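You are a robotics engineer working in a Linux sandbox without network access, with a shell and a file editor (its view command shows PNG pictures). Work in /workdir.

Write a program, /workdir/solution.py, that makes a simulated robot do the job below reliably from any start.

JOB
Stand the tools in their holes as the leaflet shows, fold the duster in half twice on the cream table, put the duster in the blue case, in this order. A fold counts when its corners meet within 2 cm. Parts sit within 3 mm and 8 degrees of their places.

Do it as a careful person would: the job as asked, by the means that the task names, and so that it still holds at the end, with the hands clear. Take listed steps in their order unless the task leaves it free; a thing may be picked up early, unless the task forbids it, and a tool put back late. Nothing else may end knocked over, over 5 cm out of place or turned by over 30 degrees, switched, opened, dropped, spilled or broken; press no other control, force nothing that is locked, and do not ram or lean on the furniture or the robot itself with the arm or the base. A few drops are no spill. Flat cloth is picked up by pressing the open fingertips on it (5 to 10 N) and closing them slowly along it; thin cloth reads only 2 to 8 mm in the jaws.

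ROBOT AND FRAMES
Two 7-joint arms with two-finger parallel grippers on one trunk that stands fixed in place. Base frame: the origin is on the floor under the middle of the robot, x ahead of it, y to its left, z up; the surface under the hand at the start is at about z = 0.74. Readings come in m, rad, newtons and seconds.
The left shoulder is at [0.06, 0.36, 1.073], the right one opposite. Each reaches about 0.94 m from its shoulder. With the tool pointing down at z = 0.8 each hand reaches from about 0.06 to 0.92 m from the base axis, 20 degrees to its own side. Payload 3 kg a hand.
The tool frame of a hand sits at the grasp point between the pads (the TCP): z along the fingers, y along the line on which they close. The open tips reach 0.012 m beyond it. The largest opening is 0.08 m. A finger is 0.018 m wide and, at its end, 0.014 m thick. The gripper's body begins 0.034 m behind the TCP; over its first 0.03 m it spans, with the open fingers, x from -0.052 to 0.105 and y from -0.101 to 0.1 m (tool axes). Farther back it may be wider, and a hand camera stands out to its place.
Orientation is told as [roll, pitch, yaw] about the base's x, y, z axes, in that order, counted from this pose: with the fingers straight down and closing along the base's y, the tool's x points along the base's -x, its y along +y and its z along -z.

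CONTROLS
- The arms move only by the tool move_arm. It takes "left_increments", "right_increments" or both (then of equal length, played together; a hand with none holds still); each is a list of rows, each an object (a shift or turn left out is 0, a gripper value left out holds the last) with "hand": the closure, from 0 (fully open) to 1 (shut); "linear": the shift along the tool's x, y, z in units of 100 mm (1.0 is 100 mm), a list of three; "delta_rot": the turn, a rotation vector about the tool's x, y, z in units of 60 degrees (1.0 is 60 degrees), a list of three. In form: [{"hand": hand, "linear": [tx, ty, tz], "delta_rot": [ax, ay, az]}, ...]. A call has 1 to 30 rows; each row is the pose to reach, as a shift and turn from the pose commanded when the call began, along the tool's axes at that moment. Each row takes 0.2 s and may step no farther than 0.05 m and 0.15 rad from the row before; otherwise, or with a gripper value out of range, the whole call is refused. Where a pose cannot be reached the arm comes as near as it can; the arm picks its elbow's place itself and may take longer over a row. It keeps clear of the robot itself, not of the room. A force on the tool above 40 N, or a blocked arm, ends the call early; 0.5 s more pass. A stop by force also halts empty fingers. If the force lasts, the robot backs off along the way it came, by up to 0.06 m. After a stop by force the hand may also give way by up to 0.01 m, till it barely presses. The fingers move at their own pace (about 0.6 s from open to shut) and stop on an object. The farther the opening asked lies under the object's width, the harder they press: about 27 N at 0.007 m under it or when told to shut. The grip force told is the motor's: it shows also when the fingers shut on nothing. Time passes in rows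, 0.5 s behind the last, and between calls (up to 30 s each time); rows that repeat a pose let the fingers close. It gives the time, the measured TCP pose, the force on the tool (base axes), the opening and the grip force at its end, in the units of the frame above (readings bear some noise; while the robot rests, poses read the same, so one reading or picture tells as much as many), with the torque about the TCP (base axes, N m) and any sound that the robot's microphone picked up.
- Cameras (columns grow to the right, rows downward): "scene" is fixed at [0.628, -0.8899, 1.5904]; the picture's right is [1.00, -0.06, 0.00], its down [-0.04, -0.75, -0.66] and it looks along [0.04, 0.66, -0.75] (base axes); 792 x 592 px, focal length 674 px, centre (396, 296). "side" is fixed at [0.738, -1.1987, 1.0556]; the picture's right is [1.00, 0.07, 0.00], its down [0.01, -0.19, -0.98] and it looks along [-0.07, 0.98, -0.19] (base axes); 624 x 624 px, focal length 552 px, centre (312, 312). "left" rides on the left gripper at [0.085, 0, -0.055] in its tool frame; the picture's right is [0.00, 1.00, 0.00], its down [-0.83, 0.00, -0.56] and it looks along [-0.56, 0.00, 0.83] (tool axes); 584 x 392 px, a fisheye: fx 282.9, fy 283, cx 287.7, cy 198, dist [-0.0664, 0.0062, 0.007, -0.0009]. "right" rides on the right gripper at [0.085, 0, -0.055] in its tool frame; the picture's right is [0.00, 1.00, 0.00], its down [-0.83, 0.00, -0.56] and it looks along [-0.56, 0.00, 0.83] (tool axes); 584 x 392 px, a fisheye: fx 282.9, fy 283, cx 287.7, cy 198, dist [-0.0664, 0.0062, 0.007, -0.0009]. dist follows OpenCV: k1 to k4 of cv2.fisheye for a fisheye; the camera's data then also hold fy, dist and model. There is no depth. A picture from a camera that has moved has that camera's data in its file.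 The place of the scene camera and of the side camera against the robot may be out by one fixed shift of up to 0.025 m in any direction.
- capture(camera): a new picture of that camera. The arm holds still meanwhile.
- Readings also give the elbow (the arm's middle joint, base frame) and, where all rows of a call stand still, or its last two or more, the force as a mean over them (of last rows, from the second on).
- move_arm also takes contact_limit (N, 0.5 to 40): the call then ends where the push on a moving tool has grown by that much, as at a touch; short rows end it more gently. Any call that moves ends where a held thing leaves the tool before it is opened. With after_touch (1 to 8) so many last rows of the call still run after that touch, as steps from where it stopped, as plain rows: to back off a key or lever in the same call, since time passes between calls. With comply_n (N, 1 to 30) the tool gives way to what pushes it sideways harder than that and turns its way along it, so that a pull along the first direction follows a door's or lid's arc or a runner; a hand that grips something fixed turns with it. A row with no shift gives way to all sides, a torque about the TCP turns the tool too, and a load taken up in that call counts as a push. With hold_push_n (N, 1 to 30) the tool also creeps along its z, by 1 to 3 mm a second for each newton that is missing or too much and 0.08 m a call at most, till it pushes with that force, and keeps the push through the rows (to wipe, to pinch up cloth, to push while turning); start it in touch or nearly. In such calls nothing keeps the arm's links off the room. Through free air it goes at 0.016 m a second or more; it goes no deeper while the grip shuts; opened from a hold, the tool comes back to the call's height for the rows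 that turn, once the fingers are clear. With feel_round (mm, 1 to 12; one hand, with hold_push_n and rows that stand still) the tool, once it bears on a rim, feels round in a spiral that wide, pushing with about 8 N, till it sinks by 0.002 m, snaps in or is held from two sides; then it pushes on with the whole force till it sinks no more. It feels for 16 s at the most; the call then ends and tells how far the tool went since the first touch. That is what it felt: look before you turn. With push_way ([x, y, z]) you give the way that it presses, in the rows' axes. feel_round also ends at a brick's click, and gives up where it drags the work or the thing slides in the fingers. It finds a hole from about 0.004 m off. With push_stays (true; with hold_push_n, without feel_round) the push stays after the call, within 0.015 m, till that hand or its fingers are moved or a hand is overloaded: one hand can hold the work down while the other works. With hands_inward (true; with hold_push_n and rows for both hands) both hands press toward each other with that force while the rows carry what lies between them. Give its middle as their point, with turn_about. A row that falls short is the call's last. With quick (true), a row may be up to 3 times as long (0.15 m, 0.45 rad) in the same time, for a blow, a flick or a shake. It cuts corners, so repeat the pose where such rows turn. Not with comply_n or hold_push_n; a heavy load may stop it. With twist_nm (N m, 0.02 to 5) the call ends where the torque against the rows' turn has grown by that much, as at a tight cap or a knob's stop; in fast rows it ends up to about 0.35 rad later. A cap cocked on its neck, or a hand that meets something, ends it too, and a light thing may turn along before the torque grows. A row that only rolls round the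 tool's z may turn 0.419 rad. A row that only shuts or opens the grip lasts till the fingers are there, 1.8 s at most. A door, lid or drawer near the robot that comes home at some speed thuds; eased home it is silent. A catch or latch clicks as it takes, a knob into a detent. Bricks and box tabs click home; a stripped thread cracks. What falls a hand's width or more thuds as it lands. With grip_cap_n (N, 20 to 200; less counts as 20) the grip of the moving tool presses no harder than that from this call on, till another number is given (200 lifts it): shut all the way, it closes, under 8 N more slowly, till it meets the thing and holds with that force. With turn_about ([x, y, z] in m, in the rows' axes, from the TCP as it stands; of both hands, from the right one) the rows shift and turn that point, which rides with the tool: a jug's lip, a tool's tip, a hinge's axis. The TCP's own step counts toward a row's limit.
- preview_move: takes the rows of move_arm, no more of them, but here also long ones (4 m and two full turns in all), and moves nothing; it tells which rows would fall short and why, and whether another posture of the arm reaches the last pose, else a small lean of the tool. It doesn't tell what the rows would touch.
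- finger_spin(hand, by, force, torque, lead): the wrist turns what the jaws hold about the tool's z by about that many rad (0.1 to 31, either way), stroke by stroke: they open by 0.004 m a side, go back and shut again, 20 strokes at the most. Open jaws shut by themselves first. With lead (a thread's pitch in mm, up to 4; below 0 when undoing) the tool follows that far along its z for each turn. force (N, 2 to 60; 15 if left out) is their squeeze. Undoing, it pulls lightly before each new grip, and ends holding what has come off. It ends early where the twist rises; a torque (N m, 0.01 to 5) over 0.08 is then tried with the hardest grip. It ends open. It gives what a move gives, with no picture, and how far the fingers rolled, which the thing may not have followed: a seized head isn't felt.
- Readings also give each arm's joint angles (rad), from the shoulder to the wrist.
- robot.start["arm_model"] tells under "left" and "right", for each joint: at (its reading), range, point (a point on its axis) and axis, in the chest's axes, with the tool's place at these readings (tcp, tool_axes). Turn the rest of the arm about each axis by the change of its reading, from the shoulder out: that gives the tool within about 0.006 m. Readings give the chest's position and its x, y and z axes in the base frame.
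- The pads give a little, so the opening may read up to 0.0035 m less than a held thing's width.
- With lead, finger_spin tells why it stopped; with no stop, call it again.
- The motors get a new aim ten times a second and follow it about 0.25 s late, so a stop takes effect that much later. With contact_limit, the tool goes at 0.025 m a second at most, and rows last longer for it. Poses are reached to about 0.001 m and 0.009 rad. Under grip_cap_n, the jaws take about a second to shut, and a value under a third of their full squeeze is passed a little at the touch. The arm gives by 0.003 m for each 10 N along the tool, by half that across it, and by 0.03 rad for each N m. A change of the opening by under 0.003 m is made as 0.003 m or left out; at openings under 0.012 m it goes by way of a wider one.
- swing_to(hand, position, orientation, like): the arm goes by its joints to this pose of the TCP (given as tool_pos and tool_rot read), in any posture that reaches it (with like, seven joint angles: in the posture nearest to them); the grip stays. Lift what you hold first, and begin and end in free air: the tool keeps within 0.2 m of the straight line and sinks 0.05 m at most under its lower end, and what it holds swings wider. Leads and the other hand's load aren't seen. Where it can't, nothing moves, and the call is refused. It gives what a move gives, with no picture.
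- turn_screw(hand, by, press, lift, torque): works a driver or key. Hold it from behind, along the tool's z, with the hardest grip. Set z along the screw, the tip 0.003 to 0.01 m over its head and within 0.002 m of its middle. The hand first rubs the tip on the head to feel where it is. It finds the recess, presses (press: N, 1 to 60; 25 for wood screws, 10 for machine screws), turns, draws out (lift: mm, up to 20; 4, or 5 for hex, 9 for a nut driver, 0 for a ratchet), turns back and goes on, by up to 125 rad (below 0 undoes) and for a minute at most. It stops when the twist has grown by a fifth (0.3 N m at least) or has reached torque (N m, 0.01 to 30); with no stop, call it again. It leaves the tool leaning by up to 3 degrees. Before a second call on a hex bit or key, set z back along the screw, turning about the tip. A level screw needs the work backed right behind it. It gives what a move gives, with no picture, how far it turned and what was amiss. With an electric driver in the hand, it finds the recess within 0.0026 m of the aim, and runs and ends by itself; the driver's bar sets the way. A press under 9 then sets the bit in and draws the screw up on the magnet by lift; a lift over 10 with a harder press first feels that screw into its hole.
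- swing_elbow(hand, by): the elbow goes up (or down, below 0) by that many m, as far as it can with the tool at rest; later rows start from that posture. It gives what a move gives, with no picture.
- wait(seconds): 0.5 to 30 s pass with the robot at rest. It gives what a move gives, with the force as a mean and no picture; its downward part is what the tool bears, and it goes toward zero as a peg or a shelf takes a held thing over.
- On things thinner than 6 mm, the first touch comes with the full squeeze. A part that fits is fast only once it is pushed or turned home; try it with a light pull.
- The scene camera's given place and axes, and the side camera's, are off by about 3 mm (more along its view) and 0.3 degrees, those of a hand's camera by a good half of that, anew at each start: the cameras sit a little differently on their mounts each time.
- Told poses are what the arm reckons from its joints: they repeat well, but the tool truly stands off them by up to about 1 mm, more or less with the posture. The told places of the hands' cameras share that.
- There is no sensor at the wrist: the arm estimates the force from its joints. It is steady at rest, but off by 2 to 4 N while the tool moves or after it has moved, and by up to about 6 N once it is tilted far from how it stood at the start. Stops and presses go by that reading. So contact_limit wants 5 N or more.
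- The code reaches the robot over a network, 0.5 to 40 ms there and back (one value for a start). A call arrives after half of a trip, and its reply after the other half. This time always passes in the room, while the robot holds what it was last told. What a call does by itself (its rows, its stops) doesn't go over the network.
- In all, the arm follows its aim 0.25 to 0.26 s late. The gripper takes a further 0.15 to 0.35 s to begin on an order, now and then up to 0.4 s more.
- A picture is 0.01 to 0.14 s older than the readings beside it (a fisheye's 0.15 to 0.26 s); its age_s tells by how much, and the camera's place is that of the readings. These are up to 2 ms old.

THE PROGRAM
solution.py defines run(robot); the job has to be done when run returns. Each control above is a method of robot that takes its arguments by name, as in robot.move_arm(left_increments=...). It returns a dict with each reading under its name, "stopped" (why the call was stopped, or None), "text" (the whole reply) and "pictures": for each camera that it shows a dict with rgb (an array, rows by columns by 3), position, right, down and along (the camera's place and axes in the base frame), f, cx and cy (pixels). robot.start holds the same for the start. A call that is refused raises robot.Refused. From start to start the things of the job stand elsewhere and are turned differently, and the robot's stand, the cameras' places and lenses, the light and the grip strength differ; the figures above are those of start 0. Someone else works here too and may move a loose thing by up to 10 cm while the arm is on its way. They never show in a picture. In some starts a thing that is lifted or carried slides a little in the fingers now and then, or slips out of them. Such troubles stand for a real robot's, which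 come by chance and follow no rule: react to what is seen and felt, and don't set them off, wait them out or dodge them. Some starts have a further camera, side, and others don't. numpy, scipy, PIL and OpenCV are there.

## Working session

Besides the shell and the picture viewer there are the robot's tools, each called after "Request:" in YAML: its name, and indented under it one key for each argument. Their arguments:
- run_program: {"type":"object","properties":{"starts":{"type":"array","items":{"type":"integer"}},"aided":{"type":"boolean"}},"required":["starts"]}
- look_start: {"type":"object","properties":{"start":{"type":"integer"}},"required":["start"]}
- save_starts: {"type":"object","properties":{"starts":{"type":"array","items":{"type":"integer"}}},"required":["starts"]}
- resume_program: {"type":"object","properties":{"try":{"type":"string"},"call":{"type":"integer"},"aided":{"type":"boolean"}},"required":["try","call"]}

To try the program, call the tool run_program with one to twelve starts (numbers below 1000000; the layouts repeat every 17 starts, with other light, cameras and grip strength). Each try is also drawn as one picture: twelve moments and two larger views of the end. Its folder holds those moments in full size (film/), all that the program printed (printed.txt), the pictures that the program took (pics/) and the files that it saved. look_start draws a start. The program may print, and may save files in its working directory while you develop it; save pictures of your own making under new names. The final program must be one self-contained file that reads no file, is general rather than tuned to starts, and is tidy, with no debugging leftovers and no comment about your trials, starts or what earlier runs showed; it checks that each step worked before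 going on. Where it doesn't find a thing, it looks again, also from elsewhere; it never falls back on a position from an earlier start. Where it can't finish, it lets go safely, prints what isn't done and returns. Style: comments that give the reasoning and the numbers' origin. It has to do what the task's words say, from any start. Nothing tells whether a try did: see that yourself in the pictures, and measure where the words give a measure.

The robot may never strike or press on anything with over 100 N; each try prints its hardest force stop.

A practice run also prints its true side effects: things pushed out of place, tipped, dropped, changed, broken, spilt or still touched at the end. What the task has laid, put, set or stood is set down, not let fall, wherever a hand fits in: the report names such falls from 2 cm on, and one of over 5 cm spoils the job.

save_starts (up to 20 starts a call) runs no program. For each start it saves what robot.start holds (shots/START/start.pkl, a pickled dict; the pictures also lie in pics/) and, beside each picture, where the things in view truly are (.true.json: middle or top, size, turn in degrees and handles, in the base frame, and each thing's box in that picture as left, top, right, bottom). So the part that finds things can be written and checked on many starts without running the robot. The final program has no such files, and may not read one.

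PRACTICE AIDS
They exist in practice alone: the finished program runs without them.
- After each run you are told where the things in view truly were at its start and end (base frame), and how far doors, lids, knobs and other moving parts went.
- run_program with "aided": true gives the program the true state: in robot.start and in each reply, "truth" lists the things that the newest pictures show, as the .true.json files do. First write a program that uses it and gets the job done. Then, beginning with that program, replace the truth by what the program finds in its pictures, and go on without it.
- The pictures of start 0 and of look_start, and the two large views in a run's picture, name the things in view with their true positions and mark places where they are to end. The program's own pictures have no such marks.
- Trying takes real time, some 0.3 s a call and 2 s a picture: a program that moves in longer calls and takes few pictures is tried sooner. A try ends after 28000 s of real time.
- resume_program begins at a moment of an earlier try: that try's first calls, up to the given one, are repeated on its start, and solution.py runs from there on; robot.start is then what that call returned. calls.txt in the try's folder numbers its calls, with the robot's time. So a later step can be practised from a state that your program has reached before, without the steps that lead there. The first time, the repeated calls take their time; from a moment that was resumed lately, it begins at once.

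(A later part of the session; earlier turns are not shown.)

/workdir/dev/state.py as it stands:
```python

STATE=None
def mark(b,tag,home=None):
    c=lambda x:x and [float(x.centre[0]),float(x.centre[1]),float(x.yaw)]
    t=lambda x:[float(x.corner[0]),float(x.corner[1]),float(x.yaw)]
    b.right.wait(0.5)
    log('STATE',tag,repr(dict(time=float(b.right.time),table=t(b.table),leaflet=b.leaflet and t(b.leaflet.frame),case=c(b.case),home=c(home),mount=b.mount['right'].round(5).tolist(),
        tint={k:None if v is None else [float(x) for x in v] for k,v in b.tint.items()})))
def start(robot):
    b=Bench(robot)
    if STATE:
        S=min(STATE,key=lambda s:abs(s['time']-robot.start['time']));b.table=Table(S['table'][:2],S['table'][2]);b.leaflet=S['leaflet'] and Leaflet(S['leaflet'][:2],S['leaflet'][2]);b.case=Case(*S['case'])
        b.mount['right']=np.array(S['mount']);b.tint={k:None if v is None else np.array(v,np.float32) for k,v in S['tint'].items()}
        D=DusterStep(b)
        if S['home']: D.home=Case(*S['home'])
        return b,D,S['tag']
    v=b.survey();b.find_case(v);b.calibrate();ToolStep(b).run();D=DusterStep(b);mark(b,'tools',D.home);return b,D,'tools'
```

View /workdir/v/a.png

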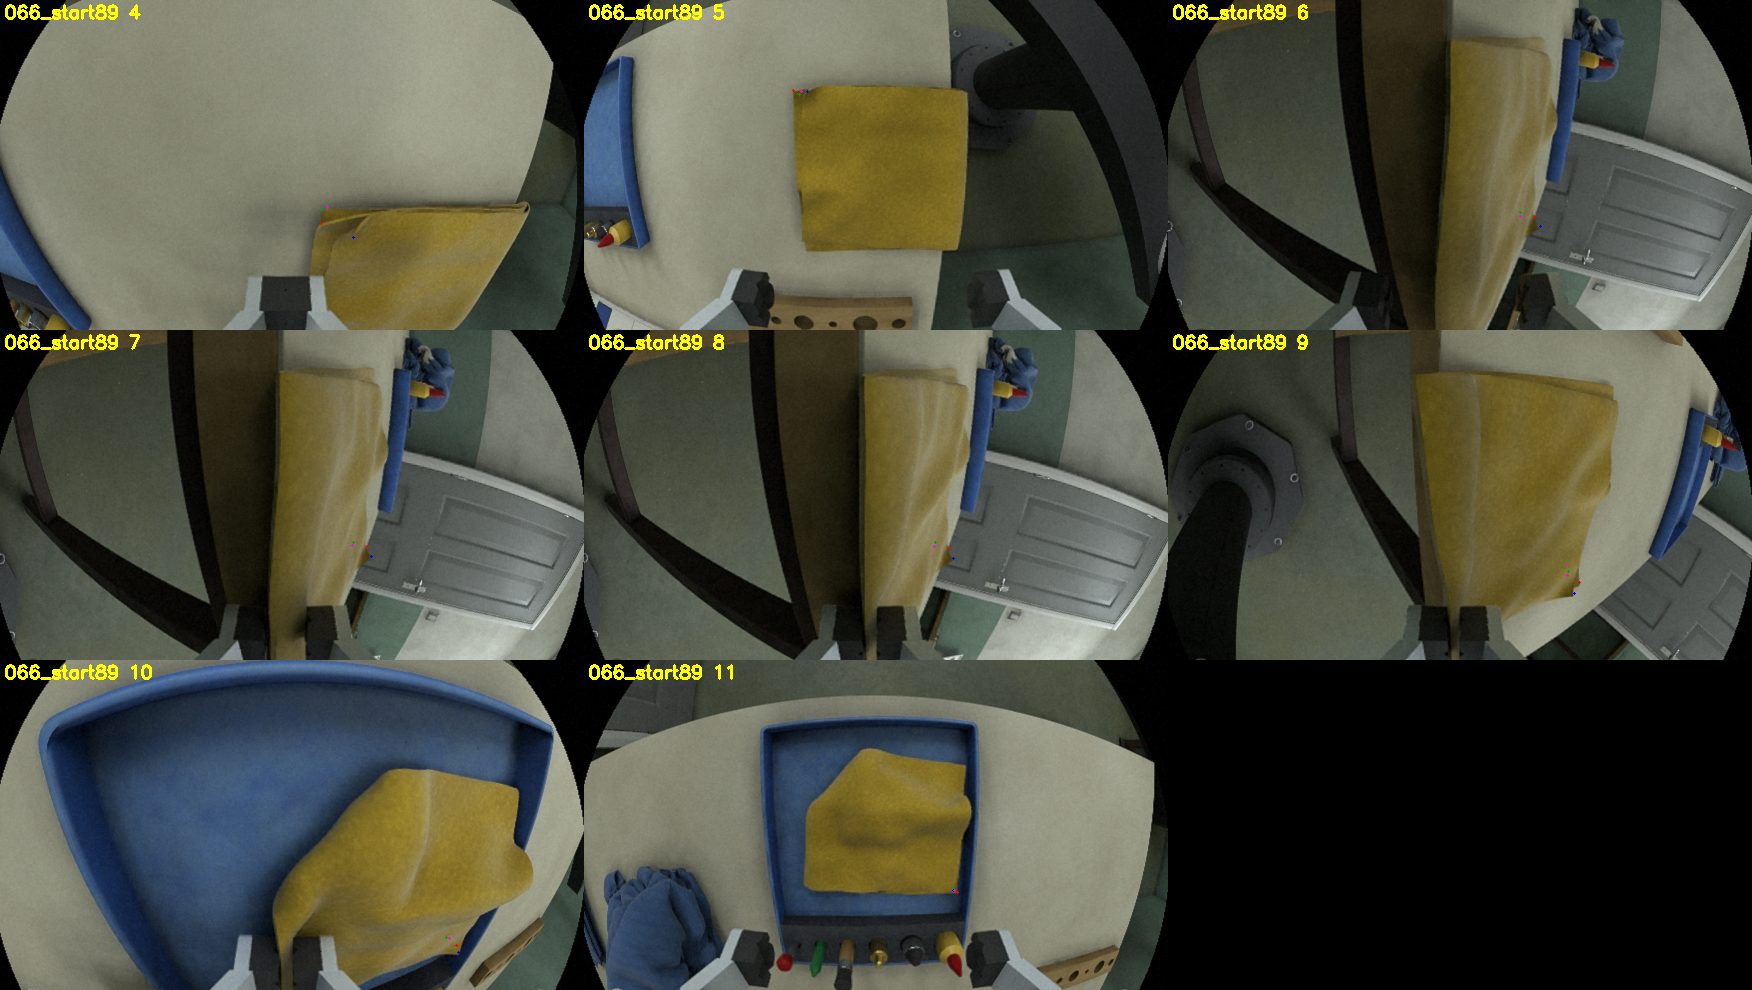

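```bash
cd /workdir; ls; ls src dev; wc -l src/*; cat build.sh; cat src/70_duster.py
```

```text
allp.sh
build.sh
cm.py
cz.py
dev
dv.py
ed.py
fz.py
geo.py
ik.py
kz.py
lay.py
lg.sh
looks.py
mont.py
pics
pv.py
pz.py
rs.py
runs
shots
show.sh
sm.sh
snaps.py
solution.py
src
start0
tr.py
v
v2.sh
var.sh
zoom.py
dev:
base0.py
base1.py
c1.py
d1.py
e1.py
e2.py
e3.py
e4.py
e5.py
e6.py
lib.py
m1.py
m10.py
m11.py
m12.py
m13.py
m14.py
m15.py
m16.py
m17.py
m18.py
m2.py
m3.py
m4.py
m5.py
m6.py
m7.py
m8.py
m9.py
old70.py
old70b.py
old70c.py
old70d.py
state.py

src:
10_motion.py
20_view.py
25_table.py
30_things.py
40_bench.py
50_tools.py
60_case.py
70_duster.py
  267 src/10_motion.py
  110 src/20_view.py
  104 src/25_table.py
  269 src/30_things.py
  121 src/40_bench.py
  238 src/50_tools.py
   84 src/60_case.py
  518 src/70_duster.py
 1711 total
#!/bin/bash
# build.sh [dev main]  -> solution.py (with #DEV lines)
cd /workdir; if [ -n "$1" ]; then cat $(ls src/*.py | grep -v 90_) dev/state.py $1; else cat src/*.py; fi > solution.py; python -c "import ast;ast.parse(open('solution.py').read())"


# ----------------------------------------------------------------------------
# Steps 2 and 3: the duster. Places are (u, v) in the table's frame, and so are yaws.
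# ----------------------------------------------------------------------------

SIDE = 0.293                    # the duster's edge, measured in pictures of it lying flat
CLOTH_Z = TABLE_Z + 0.002       # the top of one layer
PINCH_OPENING = 0.06
BITE = 0.012                    # a corner is pinched this far from its edges
OVERHANG = 0.018                # so much of the folded duster stands out stiffly over the table's end
CELL = 0.002
V = dict(mid=0.032, bias=0.0, gather=0.030, taut=0.003, short=0.012, z=0.764, roll=10, g=0.058, land=0.014, over=0.004, roll2=30, pull_roll=15, zpull=0.80)  #DEV
CASE_ASIDE = (0.455, 0.15)      # where the case waits, between the folding place and the shirt


def across(direction):
    return np.array([-direction[1], direction[0]])


def lean_apart(spacing):
    """The wrists need 0.26 m between them, and stand 0.3 m behind the TCPs."""
    return float(np.degrees(max(0.26 - spacing, 0) / 0.6)) * 1.8


class Outline:
    """The duster as one picture shows it, laid on a grid of the table."""

    def __init__(self, view, table, z=CLOTH_Z, up_to_v=WALL_V):
        places = table.grid((-0.1, 0.72), (-0.1, up_to_v), CELL, z)
        self.view, self.places, self.cells = view, places, table.uv(places)
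        yellow = ndimage.binary_opening(view.read(view.colour('yellow'), places) > 0.5, iterations=2)
        # Seen at a slant, its sheen pales it to the hue of wood; there is none of that in the folding place.
        u, v = np.moveaxis(self.cells, -1, 0)
        blueness, wooden = view.read(view.features[1], places), view.read(view.features[0], places) > 0.32
        mask = ndimage.binary_propagation(largest_patch(yellow), mask=(
            (blueness < -0.33) & (view.read(view.clear, places) > 0.5) & (u > 0) & (u < 0.33) & (v > 0) & (v < 0.27)))
        self.mask = ndimage.binary_fill_holes(ndimage.binary_dilation(mask, iterations=3, mask=(blueness < -0.4) & ~wooden))
        self.points = self.cells[self.mask]
        self.area = len(self.points) * CELL ** 2
        if self.area < 0.004:       # the oiler shows as less than half of this, the tightest heap as more
            raise Setback('the duster is not in the picture')
        border = max(cv2.findContours(self.mask.astype(np.uint8), cv2.RETR_LIST, cv2.CHAIN_APPROX_NONE)[0], key=len)
        self.border = border[:, 0, 1], border[:, 0, 0]
        self.rim = self.cells[self.border]

    def tip(self, direction):
        reach = self.points @ unit(direction)
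        return self.points[reach > reach.max() - CELL].mean(0)

    def inward(self, tip):
        """The line that halves the cloth's angle at a tip."""
        near = self.points[np.linalg.norm(self.points - tip, axis=1) < 0.035]
        return unit(near.mean(0) - tip)

    def depth(self):
        """For each point of the duster, its distance from the rim."""
        return ndimage.distance_transform_edt(self.mask)[self.mask] * CELL

    def bluntness(self):
        """For each point of the rim, the cloth's share of its surroundings: 0.25 at a square corner."""
        disc = cv2.getStructuringElement(cv2.MORPH_ELLIPSE, (31, 31)).astype(np.float32)
        return cv2.filter2D(self.mask.astype(np.float32), -1, disc / disc.sum())[self.border]

    def corner(self, tip):
        """Where the hems meet at that tip; None unless it lies flat and square."""
        distance = np.linalg.norm(self.rim - tip, axis=1)
        near = self.rim[(distance > 0.012) & (distance < 0.06)]
        side = (near - tip) @ across(self.inward(tip)) > 0
        if min(side.sum(), (~side).sum()) < 12:
            return None
        hems = near[side], near[~side]
        normals = np.array([np.linalg.svd(hem - hem.mean(0))[2][1] for hem in hems])
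        if abs(normals[0] @ normals[1]) > 0.35:     # 20 degrees off square
            return None
        meet = np.linalg.solve(normals, [n @ hem.mean(0) for n, hem in zip(normals, hems)])
        # Blur rounds a flat corner off by up to 6 mm. The rim's cells lie half a cell inside.
        return meet - 0.7 * CELL * self.inward(tip) if span(meet, tip) < 0.011 else None

    def edges(self, sideways=False):
        """Pairs of rim points to lift the duster by, the best first. After a draw the front tip is a
        true corner, and the straight rim that runs from it a hem. The rim at the back, where the
        hands were, would only give the same lay again."""
        blunt = self.bluntness()
        sharpest = np.flatnonzero((blunt == ndimage.minimum_filter1d(blunt, 15, mode='wrap')) & (blunt < 0.38))
        picks = np.union1d(sharpest, np.arange(0, len(self.rim), 7))
        front = self.rim[:, 1].min()
        bonus = np.isin(picks, sharpest) * np.interp(self.rim[picks, 1] - front, (0.02, 0.12), (0.07, 0.02))
        pairs = []
        for i, j in itertools.permutations(range(len(picks)), 2):
            a, b = self.rim[picks[i]], self.rim[picks[j]]
            # Nearer than 0.185 m the wrists would meet; aslant the other way the arms would cross.
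            if 0.185 < span(a, b) < SIDE + 0.02 and -100 < azimuth(b - a) < 45:
                beside = (self.rim - a) @ across(unit(b - a))
                side = 1 if beside.max() < -beside.min() else -1
                outward = side * across(unit(b - a))
                worth = (0.5 * span(a, b) + bonus[i] + bonus[j] - 2 * min((side * beside).max(), 0.04)
                         - 0.15 * max(outward[1], 0) - 0.03 * outward[1] - 0.001 * max(azimuth(b - a) - 15, 0)
                         + 0.3 * sideways * (abs(outward[0]) > 0.9))
                pairs.append((worth, a, b, outward))
        return [pair[1:] for pair in sorted(pairs, key=lambda pair: -pair[0])]

    def rim_at(self, place, outward):
        """The duster's outermost point in the lane that a finger sweeps through the place."""
        offsets = self.points - place
        lane = offsets[(abs(offsets @ across(outward)) < 0.005) & (abs(offsets @ outward) < 0.06)]
        return place + outward * (lane @ outward).max() if len(lane) else place

    def front_corner(self, way):
        """Of the duster lying square with the table: its front corner towards +u (way 1) or -u (-1)."""
        near = self.points[np.linalg.norm(self.points - self.tip((way, -1)), axis=1) < 0.04]
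        return np.array([way * np.percentile(way * near[:, 0], 97), np.percentile(near[:, 1], 3)]) + (way * CELL / 2, -CELL / 2)

    def box(self):
        """Middle and sides (along u, along v) of the smallest rectangle round the duster."""
        middle, sides, angle = cv2.minAreaRect(self.rim.astype(np.float32))
        return np.array(middle), np.array(sides if abs(wrap(angle, 0, 180)) < 45 else sides[::-1]) + CELL


class DusterStep:
    def __init__(self, bench):
        self.bench, self.table = bench, bench.table
        self.left, self.right = bench.left, bench.right
        self.home = Case(*bench.case.centre[:2], bench.case.yaw)
        self.tried = []     # places where the hand came up empty
        self.last_area = 0  # of the duster before the last round of spreading

    # -- looking and taking hold

    def axes(self, yaw, lean=0.0, roll=0.0):
        return pose(self.table.yaw + yaw, lean, roll)

    def yaw_of(self, arm):
        return wrap(split(arm.R)[1] - self.table.yaw)

    def look(self, u, v, z=1.08, height=CLOTH_Z):
        view = self.bench.look(self.table.point(u, v - 0.04, z), self.table.yaw + 90)
        outline = Outline(view, self.table, height)
        self.dev('look area %.2f' % (outline.area / SIDE ** 2))  #DEV
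        return outline

    def find(self, u, v):
        """Looks where the duster should be, then all over the table, and again from over its middle."""
        for place in ((u, v), (0.15, 0.2), (0.45, 0.2), (0.15, 0.45)):
            try:
                outline = self.look(*place, 1.12)
            except Setback:
                continue
            middle = outline.points.mean(0)
            return outline if span(middle, place) < 0.12 else self.look(*np.clip(middle, 0.05, (0.55, 0.4)), 1.12)
        raise Setback('the duster was not found')

    def dev(self, *a):  #DEV
        T = TRUTH.get('duster'); C = T and np.c_[self.table.uv(T['own_corners']), np.array(T['own_corners'])[:, 2] - TABLE_Z]  #DEV
        log('[%.0f p%d]' % (self.right.time, dev_note.n), *a, T and np.round(C * 1000).astype(int).tolist(), 'w %.4f %.4f' % (self.left.width, self.right.width), 'elb %.2f %.2f' % (self.left.elbow[2], self.right.elbow[2]))  #DEV

    def off_walls(self, places):
        """By how much places are too near the case for the open fingers (0.045 m), or the table's edges."""
        case = self.bench.case
        xy = abs(Table(case.centre, case.yaw).uv(self.table.point(*places.T))) - CASE_HALF
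        return np.maximum(0.05 - abs(xy.max(1)), 0) + np.maximum(0.03 - places.min(1), 0)

    def bare(self, places):
        """Whether fingertips may be set down there: on the table, and clear of the block and the case."""
        u, v = np.transpose(places)
        return (u > 0.003) & (v > 0.003) & (v < 0.285) & (u < self.table.uv(self.bench.case.centre)[0] - CASE_HALF[0] - 0.015)

    def untried(self, places):
        return np.all([np.linalg.norm(places - place, axis=1) > 0.025 for place in self.tried + [(9, 9)]], axis=0)

    def plan_touch(self, arm, place, yaws, opening, lean=0):
        """The hand's pose with its open fingertips on the table at the place, for the best of the
        yaws; it leans more than asked only to reach. None if there is no room or reach."""
        bench, best = self.bench, (-np.inf, None)
        for (rank, yaw), more in itertools.product(enumerate(yaws), (0, 10, -10, 20, -20, 30)):
            R = self.axes(yaw, lean + more)
            p = self.table.point(*place) - TIP * R[:, 2]
            if arm.yaw_free(split(R)[1], p) and arm.reaches(p, R) and arm.reaches(p + 0.05 * UP, R):
                room = min(hand_clearance(p, R, opening, bench.case.standing()), bench.room(p, R), 0.015)
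                worth = 1e4 * room - 5 * rank - abs(more)
                if room > 0.003 and worth > best[0] and abs(lean + more) <= 30:
                    best = worth, (p, R)
        return best[1]

    def hover(self, arm, touch, opening):
        if touch is None:
            raise Setback(f'the {arm.side} hand cannot get at the duster')
        p, R = touch
        self.bench.travel(arm, at(p, TABLE_Z + 0.06), R, opening)
        arm.raise_elbow()
        arm.go(to(at(p, TABLE_Z + 0.04), R, rows=2))    # the fingertips are still over the rim's height

    def holds(self, arm):
        return 0.0008 < arm.width < 0.016       # a pinch of one layer reads 0.002, a handful up to 0.012

    def check_held(self, *arms):
        for arm in arms:
            if not self.holds(arm):
                raise Setback(f'the {arm.side} hand does not hold the duster')

    def grab(self, outline):
        """A handful from the middle of a heap. At the back the fingers close along
        the wooden block's length, so that they cannot take that as well."""
        arm, places = self.right, outline.points
        place = places[(outline.depth() - 2 * self.off_walls(places) + self.untried(places)).argmax()]
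        self.tried.append(place)
        yaws = (90, 75, 105, 270) if place[1] > 0.26 else (90, 60, 120, 30, 150, 0, 180)
        self.hover(arm, self.plan_touch(arm, place, yaws, 0.064), 0.064)
        arm.attempt(to(at(arm.p, TABLE_Z + 0.018), rows=5), contact_limit=6)
        arm.attempt(to(opening=0.0), to(), to())
        self.dev('grab', place, arm.p[2])  #DEV
        self.check_held(arm)

    def pinch(self, arm, outline, touch, inward, opening=PINCH_OPENING, firm=0.0013):
        """Sets the open fingertips down and closes them slowly. On cloth they press with 7 N, as the
        task says. Astride a corner they slide on the bare table, where they judder from 4 N on.
        If the cloth was only pushed along, they try again a little farther in."""
        self.hover(arm, touch, opening)
        p, R = touch
        for _ in range(3):
            for limit in (6, 9):    # the force reading may jump by 6 N as the arm sets off
                arm.attempt(to(at(p, TABLE_Z + 0.005), R, rows=12), contact_limit=limit)
                if arm.p[2] < TABLE_Z + 0.03:
                    break
            z0 = arm.p[2]  #DEV
            fingertips = [self.table.uv(p + way * (opening / 2 + 0.006) * R[:, 1]) for way in (-1, 1)]
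            on_cloth = any(np.linalg.norm(outline.points - tip, axis=1).min() < 0.005 for tip in fingertips)
            for force in (7 if on_cloth else 2, 2, 1):
                closing = [to(opening=w) for w in np.arange(arm.width - 0.004, 0.011, -0.004)]
                if arm.attempt(to(), *closing, to(opening=0.0, rows=3),
                               hold_push_n=force, push_way=(arm.R.T @ -UP).tolist()):
                    break
            V.get('film') and self.bench.view(arm)  #DEV
            self.dev('pinch', arm.side, self.table.uv(p + TIP * R[:, 2]), 'yaw %.0f' % self.yaw_of(arm), 'touch %.4f' % z0, on_cloth, force)  #DEV
            if arm.width > firm:
                break
            p = p + 0.005 * heading(self.table.yaw + azimuth(inward)) * (firm < 0.002)
            opening += 0.008 * (firm > 0.002)
            arm.go(to(arm.p + 0.003 * UP, opening=0.015, rows=3), to(arm.p + 0.025 * UP, rows=2),
                   to(at(p, arm.p[2] + 0.025), R, opening, rows=3))
        self.check_held(arm)

    def let_go(self, *arms):
        together({arm: [to(opening=max(0.04, arm.width), rows=4), to(arm.p + 0.03 * UP, rows=2),
                        to(at(arm.p, max(arm.p[2] + 0.04, TRAVEL_Z - 0.03)), opening=MAX_OPENING)] for arm in arms})

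    def move(self, arm, *stations, step=0.045):
        """One hand through stations (u, v, z, yaw), leaning as its reach asks for."""
< truncated 28 characters >le.point(u, v, z), self.axes(yaw)) for u, v, z, yaw in stations]
        arm.go(*(to(p, arm.leant(p, R)) for p, R, _ in arm.plan(goals, step)), step=step + 0.001)

    def step_aside(self, arm):
        """Out of the other arm's way and its pictures."""
        u, v, z, yaw = (0.5, -0.03, 1.0, 110) if arm is self.right else (-0.17, 0.42, 1.1, -30)
        p = self.table.point(u, v, z)
        self.bench.travel(arm, p, arm.leant(p, self.axes(yaw)))
        arm.unwind()

    def carry(self, spacing, *stations, step=0.045, must_arrive=True):
        """Both hands, spacing apart along u and cameras outside, through stations (u of their middle,
        v, z, roll). Before the table only the left one rolls: its palm would meet the right shoulder."""
        goals, lean = {self.left: [], self.right: []}, max(lean_apart(spacing), 5)
        for u, v, z, roll in stations:
            goals[self.left].append(to(self.table.point(u - spacing / 2, v, z), self.axes(0, lean + 5, roll)))
            goals[self.right].append(to(self.table.point(u + spacing / 2, v, z), self.axes(180, lean - 5, -max(roll, 0))))
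        arrived = together(goals, step)
        log('Q', stations[-1], self.left.joints.round(1), self.right.joints.round(1), 'w %.4f %.4f' % (self.left.width, self.right.width))  #DEV
        self.check_held(self.left, self.right)
        if must_arrive and not arrived:
            raise Setback('the hands did not get where they should')

    # -- making room

    def make_room(self):
        """The heap goes to the back, and the case to where the heap lay, with its strip at the back."""
        arm = self.right
        for _ in range(6):
            outline = self.find(0.36, 0.2)
            if np.mean((outline.points[:, 0] > 0.29) & (outline.points[:, 1] < 0.36)) < 0.03 \
                    and np.mean(outline.points[:, 1] < 0.3) < 0.03:
                return slide_case(self.bench, Case(*self.table.point(*CASE_ASIDE)[:2], self.table.yaw))
            try:
                self.grab(outline)
                self.move(arm, (*self.table.uv(arm.p), 1.17, 70), (0.11, 0.49, 1.15, 80))
                arm.wait(1)
                self.move(arm, (0.11, 0.49, 0.95, 80), (0.13, 0.46, 0.79, 80), step=0.025)
            except Setback as setback:
                log('SETBACK', setback)  #DEV
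            self.let_go(arm)
        raise Setback('the duster could not be moved out of the way')

    # -- spreading

    def pull_out(self, outline):
        """One hand lets a heap hang and draws it out along u, long enough for two hands. It takes
        the sharpest tip that has bare table round it, else a handful."""
        arm, rim = self.right, outline.rim
        worth = (np.linalg.norm(rim - outline.points.mean(0), axis=1) - outline.bluntness()
                 - 10 * self.off_walls(rim) - (rim[:, 1] > 0.26) - ~self.untried(rim))
        if worth.max() > -0.4:
            tip = rim[worth.argmax()]
            inward = outline.inward(tip)
            self.tried.append(tip)
            yaws = azimuth(inward) + np.array([0, 180, 20, 200, -20, 160])
            self.pinch(arm, outline, self.plan_touch(arm, tip + BITE * inward, yaws, PINCH_OPENING), inward)
        else:
            self.grab(outline)
        self.lay_out(arm)

    def lay_out(self, arm):
        yaw, start, end = (90, 0.12, 0.30) if arm is self.right else (0, 0.2, 0.04)
        self.move(arm, (*self.table.uv(arm.p), max(arm.p[2], 1.1), self.yaw_of(arm)), (start, 0.15, 1.15, yaw))
        self.check_held(arm)
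        self.move(arm, (start, 0.15, 0.93, yaw), (end, 0.15, 0.79, yaw), step=0.035)
        self.let_go(arm)
        self.tried = []

    def take_edge(self, outline):
        """Both hands pinch the best edge near its ends, across it, with one fingertip on the cloth:
        this takes only the top layer. Returns whether it seems a whole hem; None if no edge will do."""
        # A flap along one side stays in the jaws round after round; lifted by a side edge, it falls open.
        stuck = 0.65 * SIDE ** 2 < outline.area < min(self.last_area + 0.05 * SIDE ** 2, 0.9 * SIDE ** 2)
        self.last_area = 0 if stuck else outline.area
        opening = V['gather'] + 0.014
        for a, b, outward in outline.edges(stuck):
            corners = outline.corner(a), outline.corner(b)
            whole = all(c is not None for c in corners) and abs(span(*corners) - SIDE) < 0.014
            a, b = corners if whole else (a, b)
            along, bite = unit(b - a), BITE if whole else BITE + 0.004
            # The less the fingers gather, the less a corner is tucked under when it is let go.
            places = np.array([outline.rim_at(place, outward) + (opening / 2 - V['gather']) * outward
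                               for place in (a + bite * along, b - bite * along)])
            fingertips = np.vstack([places + reach * outward for reach in (-opening / 2 - 0.01, opening / 2 - 0.005)])
            if not (self.bare(fingertips).all() and self.untried(places).all()):
                continue
            touches = [self.plan_touch(arm, place, [azimuth(way * along)], opening, lean_apart(span(*places)))
                       for arm, place, way in zip((self.left, self.right), places, (1, -1))]
            if all(touches):
                break
        else:
            return None
        log('edge', a, b, whole, '%.3f' % span(a, b), 'stuck' * stuck, V['gather'])  #DEV
        self.step_aside(self.right)
        for arm, place, touch in zip((self.left, self.right), places, touches):
            try:
                self.pinch(arm, outline, touch, -outward, opening)
            except Setback:
                self.tried.append(place)
                raise
        return whole

    def draw_on(self, spacing, u):
        """Both hands hang the duster before the table's front edge and begin to draw it onto
        the top. The edge smooths out the lower corners, which would land tucked under."""
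        self.carry(spacing, (u, 0.15, 0.93, 0), (u, 0.09, 1.06, 0))
        # Where the robot stands close to the table, its own shoulder may cut this part short.
        self.carry(spacing, (u, 0.04, 1.06, -40), (u, -0.04, 1.05, -50), (u, -0.04, 0.92, -50), step=0.03,
                   must_arrive=False)
        self.carry(spacing, (u, 0.04, 0.88, -35), (u, 0.13, 0.83, 0), step=0.02)

    def lay_down(self, spacing, u):
        self.carry(spacing, (u, 0.29, 0.78, 5), step=0.025)
        self.let_go(self.left, self.right)
        self.step_aside(self.left)
        self.tried = []

    def spread_and_fold(self):
        """One round of spreading; True if it went on into the first fold."""
        outline = self.find(0.17, 0.19)
        whole = self.take_edge(outline)
        if whole is None:
            self.pull_out(outline)
            return False
        spacing = span(self.left.p, self.right.p)
        if whole and self.fold_once(spacing + V['taut']):
            return True
        self.draw_on(spacing - 0.004, 0.175)
        self.lay_down(spacing - 0.004, 0.175)
        return False

    # -- folding

    def take_middle(self, outline, near, far):
        """Both hands pinch the side hems at their middles, with both fingertips on the cloth."""
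        along = unit(far - near)
        self.step_aside(self.right)
        for arm, corner, way in ((self.left, near, 1), (self.right, far, -1)):
            place = outline.rim_at(corner + (SIDE / 2 + V['bias']) * across(along), -way * along) + way * BITE * along
            touch = self.plan_touch(arm, place, [azimuth(way * along)], V['mid'])
            self.pinch(arm, outline, touch, way * along, V['mid'], 0.0023)

    def draw_halves(self, spacing, u):
        self.carry(spacing, (u, 0.16, 0.85, 0), (u, 0.09, 0.93, 0), step=0.025)
        self.carry(spacing, (u, 0.04, 0.93, -40), (u, -0.04, 0.92, -50), (u, -0.04, 0.84, -50), step=0.03, must_arrive=False)
        self.bench.view(self.right)  #DEV
        self.carry(spacing, (u, 0.04, 0.82, -35), (u, 0.13, 0.80, 0), (u, 0.235, 0.785, 0), step=0.02)

    def lower_corners(self, up_to_v):
        """The corners that lie on the table, each in the picture of the hand over it."""
        corners = []
        for arm, way in ((self.left, -1), (self.right, 1)):
            view = self.bench.view(arm)
            # The left camera is not calibrated, but it has the table's corner to measure from.
            table = (arm is self.left and fit_table([view], self.table)) or self.table
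            arm is self.left and log('Lframe', self.table.uv(table.corner), table.yaw - self.table.yaw)  #DEV
            outline = Outline(view, table, CLOTH_Z, up_to_v)
            corners.append(outline.corner(outline.tip((way, -1))))
        self.dev('lower', corners)  #DEV
        return corners

    def fold_once(self, spacing):
        """Draws the duster, held by two corners, onto the table and lays these back on the others. It
        ends as a strip along u that stands out over the table's end. False if it did not lie flat."""
        left, right = self.left, self.right
        u = SIDE / 2 - OVERHANG + 0.014     # the part that stands out pulls the rest that much after it
        for _ in range(3):
            self.draw_on(spacing, u)
            self.carry(spacing, (u, 0.345, 0.85, 0), (u, 0.25, 0.865, 0), step=0.02)
            near, far = self.lower_corners(0.21)
            if far is None or far[1] > 0.15:
                return False
            error = far[0] - (SIDE - OVERHANG)
            if abs(error) < 0.008 and near is not None and abs(span(near, far) - SIDE) < 0.014:
                break
            u -= 0.7 * error
        else:
            return False
        self.lay_back(near, far, spacing)
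        return True

    def lay_back(self, near, far, spacing):
        left, right = self.left, self.right
        along = unit(far - near)
        for stations, step in ((((0.07, 0.80), (0.04, 0.778)), 0.012), (((V['short'], V['z']),), 0.007)):
            together({arm: [to(self.table.point(*((near + far - way * spacing * along) / 2 + short * across(along)), z),
                               self.axes(90 - 90 * way, 5 + 5 * way, V['roll'] * way)) for short, z in stations]
                      for arm, way in ((left, 1), (right, -1))}, step)
        self.check_held(left, right)
        self.let_go(left, right)
        self.step_aside(left)

    def recover(self):
        """After a setback: what is still held is laid down on the table, and both hands are cleared."""
        left, right = self.left, self.right
        holder = next((arm for arm in (right, left) if self.holds(arm) and arm.p[2] > TABLE_Z + 0.03), None)
        for arm in (right, left):
            if arm is not holder:
                self.let_go(arm)
                self.step_aside(arm)
        if holder:
            self.lay_out(holder)
            self.step_aside(holder)

    def tips_at(self, u, v, z, roll, opening=None, rows=1, yaw=90):
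        """A goal for the right hand's fingertips; they close in the plane of the second fold."""
        R = self.axes(yaw, 0, roll * np.sign(yaw))
        return to(self.table.point(u, v, z) - TIP * R[:, 2], R, opening, rows)

    def scoop(self, v, yaw=90, roll=-35):
        """Takes all layers where they stand out over the table's end, one finger coming from below.
        A pinch from above would get only the upper one."""
        arm = self.right
        self.bench.travel(arm, *(self.tips_at(-0.008, v, 0.79, -35, MAX_OPENING, yaw=yaw) if roll == -35 else self.tips_at(-0.05, v, 0.81, -35, 0.05, yaw=yaw))[:3])
        for part in ((((-0.008, 0.77, None, 1), (-0.004, 0.746, None, 4), (0.003, 0.746, None, 2), (0.003, 0.746, 0.0, 5)),) if roll == -35 else V['scoop']):
            arm.go(*(self.tips_at(u, v, z, roll, opening, rows, yaw) for u, z, opening, rows in part))
            V.get('film') and self.bench.view(arm)  #DEV
        self.dev('scoop', v)  #DEV
        self.check_held(arm)

    def fold_again(self, outline):
        """Lays the end that stands out on the far one. The new crease is to stand out in its turn,
        so the strip is first pulled that far. The hand stays low and rolls forward early,
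        so that the corners beside it droop the way they are to lie."""
        arm = self.right
        u, v = outline.front_corner(-1)
        grip = V['g']
        self.scoop(v + grip)
        arm.go(self.tips_at(-0.01, v + grip, 0.775, -20), step=0.015)
        pull = -0.13
        for _ in range(3):
            arm.go(self.tips_at(pull, v + grip, V['zpull'], V['pull_roll']), self.tips_at(-0.04, v + grip, 0.81, max(V['pull_roll'], 10)), step=0.015)
            end, side = Outline(self.bench.view(arm), self.table, CLOTH_Z + 0.005).front_corner(1)
            self.dev('far end', end, side, pull, u)  #DEV
            too_far = end - (SIDE / 2 - OVERHANG - 0.003)
            if too_far < 0.006:
                break
            pull -= too_far
        end, side = end + u - V['land'], side + grip
        arm.go(self.tips_at(end - 0.04, side, 0.805, V['roll2']), self.tips_at(end + V['over'], side, 0.79, V['roll2']),
               self.tips_at(end, side, 0.766, 22, rows=6), step=0.012)
        self.check_held(arm)
        arm.go(self.tips_at(end, side, 0.766, 22, 0.03, rows=5), self.tips_at(end + 0.012, side, 0.785, 15, rows=3),
               self.tips_at(end + 0.012, side, 0.87, 0, MAX_OPENING), step=0.025)

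    # -- putting it into the case

    def put_away(self, outline):
        """Takes all four layers at the crease and tows the duster, lying flat, round and over the
        case's wall. Lifted by one point it would collapse."""
        arm, table, bench = self.right, self.table, self.bench
        inside = table.uv(bench.case.point(0, INSIDE_Y))
        self.scoop(np.median(outline.points[outline.points[:, 0] < 0.03, 1]) + V.get('sv', 0), -90, V.get('sroll', -35))
        arm.go(self.tips_at(-0.01, self.table.uv(arm.p)[1], 0.77, -30, yaw=-90), step=0.01)
        # The duster turns about a point 0.09 m behind the grip, which is steered onto the case's middle line.
        pivot, course, goals = table.uv(arm.p) + (0.09, 0), 180.0, []
        while pivot[0] + 0.09 < inside[0] + 0.04 or course > 45:
            steer = np.clip(azimuth((0.08, inside[1] - pivot[1])) - course, -7, 7)
            course += steer
            pivot += heading(course)[:2] * (0.004 if abs(steer) == 7 else 0.012)
            u, v = pivot + 0.09 * heading(course)[:2]
            z = np.interp(u - inside[0], (-0.2, -0.13, -0.03, 0.04), (0.775, 0.805, 0.805, 0.768))
            goals.append(to(table.point(u, v, z), self.axes(course + 90, 0, 15)))
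        bench.view(arm); self.dev('tow')  #DEV
        arm.go(*goals)
        bench.view(arm); self.dev('towed')  #DEV
        self.check_held(arm)
        arm.attempt(to(opening=0.024, rows=4), to(arm.p + 0.01 * table.U + 0.015 * UP, rows=2),
                    to(at(arm.p + 0.01 * table.U, TRAVEL_Z), opening=MAX_OPENING))
```

```bash
cd /workdir; cat dev/m18.py; cat dev/lib.py; cat dev/m8.py; cat dev/state.py; cat v2.sh var.sh
```

```text
def fold2(D,outline):
    arm,b=D.right,D.bench;u,v=outline.front_corner(-1);g=V['g']
    D.scoop(v+g);bite=0.003-u-V.get('db',0.004)
    arm.go(D.tips_at(-0.01,v+g,0.775,-20),step=0.015);pull=-0.141
    for _ in range(3):
        arm.go(D.tips_at(pull,v+g,V['zpull'],V['pull_roll']),D.tips_at(-0.04,v+g,0.81,15),D.tips_at(0.015,v+g,0.825,15),step=0.015)
        end,sd=Outline(b.view(arm),D.table,CLOTH_Z+0.002).front_corner(1);log('far end',end,sd,pull,u)
        too_far=end-0.130
        if too_far<0.004: break
        pull-=too_far
    T=lambda du,dv,z,roll,yaw=0,w=None,rows=1:D.tips_at(end-0.011-bite+du/1000,sd+g+dv/1000,0.74+z/1000,roll,w,rows,90+yaw)
    for k,part in enumerate(V['land2']):
        arm.go(*(T(*s) for s in part),step=V.get('step',0.01));b.view(arm);result(D,'part%d'%k)
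    S=lambda du,dv,z,rows=1:D.tips_at(end+du/1000,sd+0.002+dv/1000,0.74+z/1000,0,0.0,rows,90)
    for k,part in enumerate(V.get('iron',())):
        arm.attempt(*(S(*s) for s in part),step=0.008);f=arm.force[2];arm.go(to(arm.p+0.03*UP,rows=2));b.view(arm);result(D,'iron%d F %.0f'%(k,f))
    arm.go(to(at(arm.p,0.87),D.axes(90),MAX_OPENING),step=0.025)
def run(robot):
    V.update(VAR);b,D,tag=start(robot);log('VAR',VAR)
    o=D.look(0.13,0.18,1.02);fold2(D,o)
    o=D.look(0.07,0.18,0.98,0.748);result(D,'fold2',o)
    if V.get('tow'):
        V['film']=1;D.put_away(o);o=D.look(*D.table.uv(b.case.point(0,INSIDE_Y)),1.0,0.752);result(D,'case',o)
def corners(D):
    C=np.array(TRUTH['duster']['own_corners']);return np.c_[D.table.uv(C),C[:,2]-TABLE_Z]
def result(D,tag,o=None):
    C=corners(D)*1000;d=np.linalg.norm(C[:,None]-C,axis=2);k=np.lexsort((C[:,2],C[:,0]>C[:,0].mean())) if d.max()>150 else np.argsort(C[:,2])
    box=''
    if o is not None: m,s=o.box();box='box %s %s fill %.2f'%(np.round(m*1000),np.round(s*1000),o.area/s.prod())
    dd=np.sort(d[np.triu_indices(4,1)]).round();xy=np.linalg.norm(C[:,None,:2]-C[:,:2],axis=2).max()
    log('RESULT',tag,'p%d'%dev_note.n,'t %.0f'%D.right.time,np.round(C[k]).astype(int).tolist(),box,'pairs %s'%dd[:2] if d.max()>150 else 'max %.0f xy %.0f'%(dd[-1],xy))
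def side(D,u,v,tag,yaw=90):
    try: D.bench.look(D.table.point(u,v,0.82),D.table.yaw+yaw,25);result(D,tag)
    except Setback as e: log('side',e)

def corners(D):
    C=np.array(TRUTH['duster']['own_corners']);return np.c_[D.table.uv(C),C[:,2]-TABLE_Z]
def result(D,tag,o):
    C=corners(D);m,s=o.box();d=np.linalg.norm(C[:,None]-C,axis=2)*1000
    log('RESULT',tag,'p%d'%dev_note.n,'t %.0f'%D.right.time,np.round(C*1000).astype(int).tolist(),'box',np.round(m*1000),np.round(s*1000),'fill %.2f'%(o.area/s.prod()),'d',np.sort(d[np.triu_indices(4,1)]).round().tolist())
    return s
def run(robot):
    b,D,tag=start(robot)
    if tag=='tools': D.make_room();mark(b,'room',D.home)
    while b.right.time<1200:
        try:
            log('ROUND %.0f'%b.right.time)
            if not D.spread_and_fold(): continue
            mark(b,'fold1',D.home)
            o=D.look(0.13,0.18,1.02);s=result(D,'fold1',o)
            if not(0.27<s[0]<0.32 and 0.13<s[1]<0.175): continue
            D.fold_again(o);mark(b,'fold2',D.home)
            o=D.look(0.07,0.18,0.98,0.748);s=result(D,'fold2',o)
            if s.max()>0.18: continue
            D.put_away(o)
            o=D.look(*D.table.uv(b.case.point(0,INSIDE_Y)),1.0,0.752);result(D,'case',o)
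            slide_case(b,D.home)
            o=D.look(*D.table.uv(b.case.point(0,INSIDE_Y)),1.0,0.752);result(D,'home',o)
            return
        except Setback as e:
            log('SETBACK',e)
            if 'not found' in str(e): return
            try: D.recover()
            except Setback as e: log('SETBACK2',e)

STATE=None
def mark(b,tag,home=None):
    c=lambda x:x and [float(x.centre[0]),float(x.centre[1]),float(x.yaw)]
    t=lambda x:[float(x.corner[0]),float(x.corner[1]),float(x.yaw)]
    b.right.wait(0.5)
    log('STATE',tag,repr(dict(time=float(b.right.time),table=t(b.table),leaflet=b.leaflet and t(b.leaflet.frame),case=c(b.case),home=c(home),mount=b.mount['right'].round(5).tolist(),
        tint={k:None if v is None else [float(x) for x in v] for k,v in b.tint.items()})))
def start(robot):
    b=Bench(robot)
    if STATE:
        S=min(STATE,key=lambda s:abs(s['time']-robot.start['time']));b.table=Table(S['table'][:2],S['table'][2]);b.leaflet=S['leaflet'] and Leaflet(S['leaflet'][:2],S['leaflet'][2]);b.case=Case(*S['case'])
        b.mount['right']=np.array(S['mount']);b.tint={k:None if v is None else np.array(v,np.float32) for k,v in S['tint'].items()}
        D=DusterStep(b)
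        if S['home']: D.home=Case(*S['home'])
        return b,D,S['tag']
    v=b.survey();b.find_case(v);b.calibrate();ToolStep(b).run();D=DusterStep(b);mark(b,'tools',D.home);return b,D,'tools'
#!/bin/bash
cd /workdir; python rs.py ${2:-dev/m18.py} room 044_start89:767 >/dev/null; echo "VAR=$1" >> solution.py
#!/bin/bash
# var.sh MAIN 'dict(...)'
cd /workdir; python rs.py $1 room 044_start86:623.1 044_start92:587.3 044_start89:680.4 >/dev/null; echo "VAR=$2" >> solution.py
```

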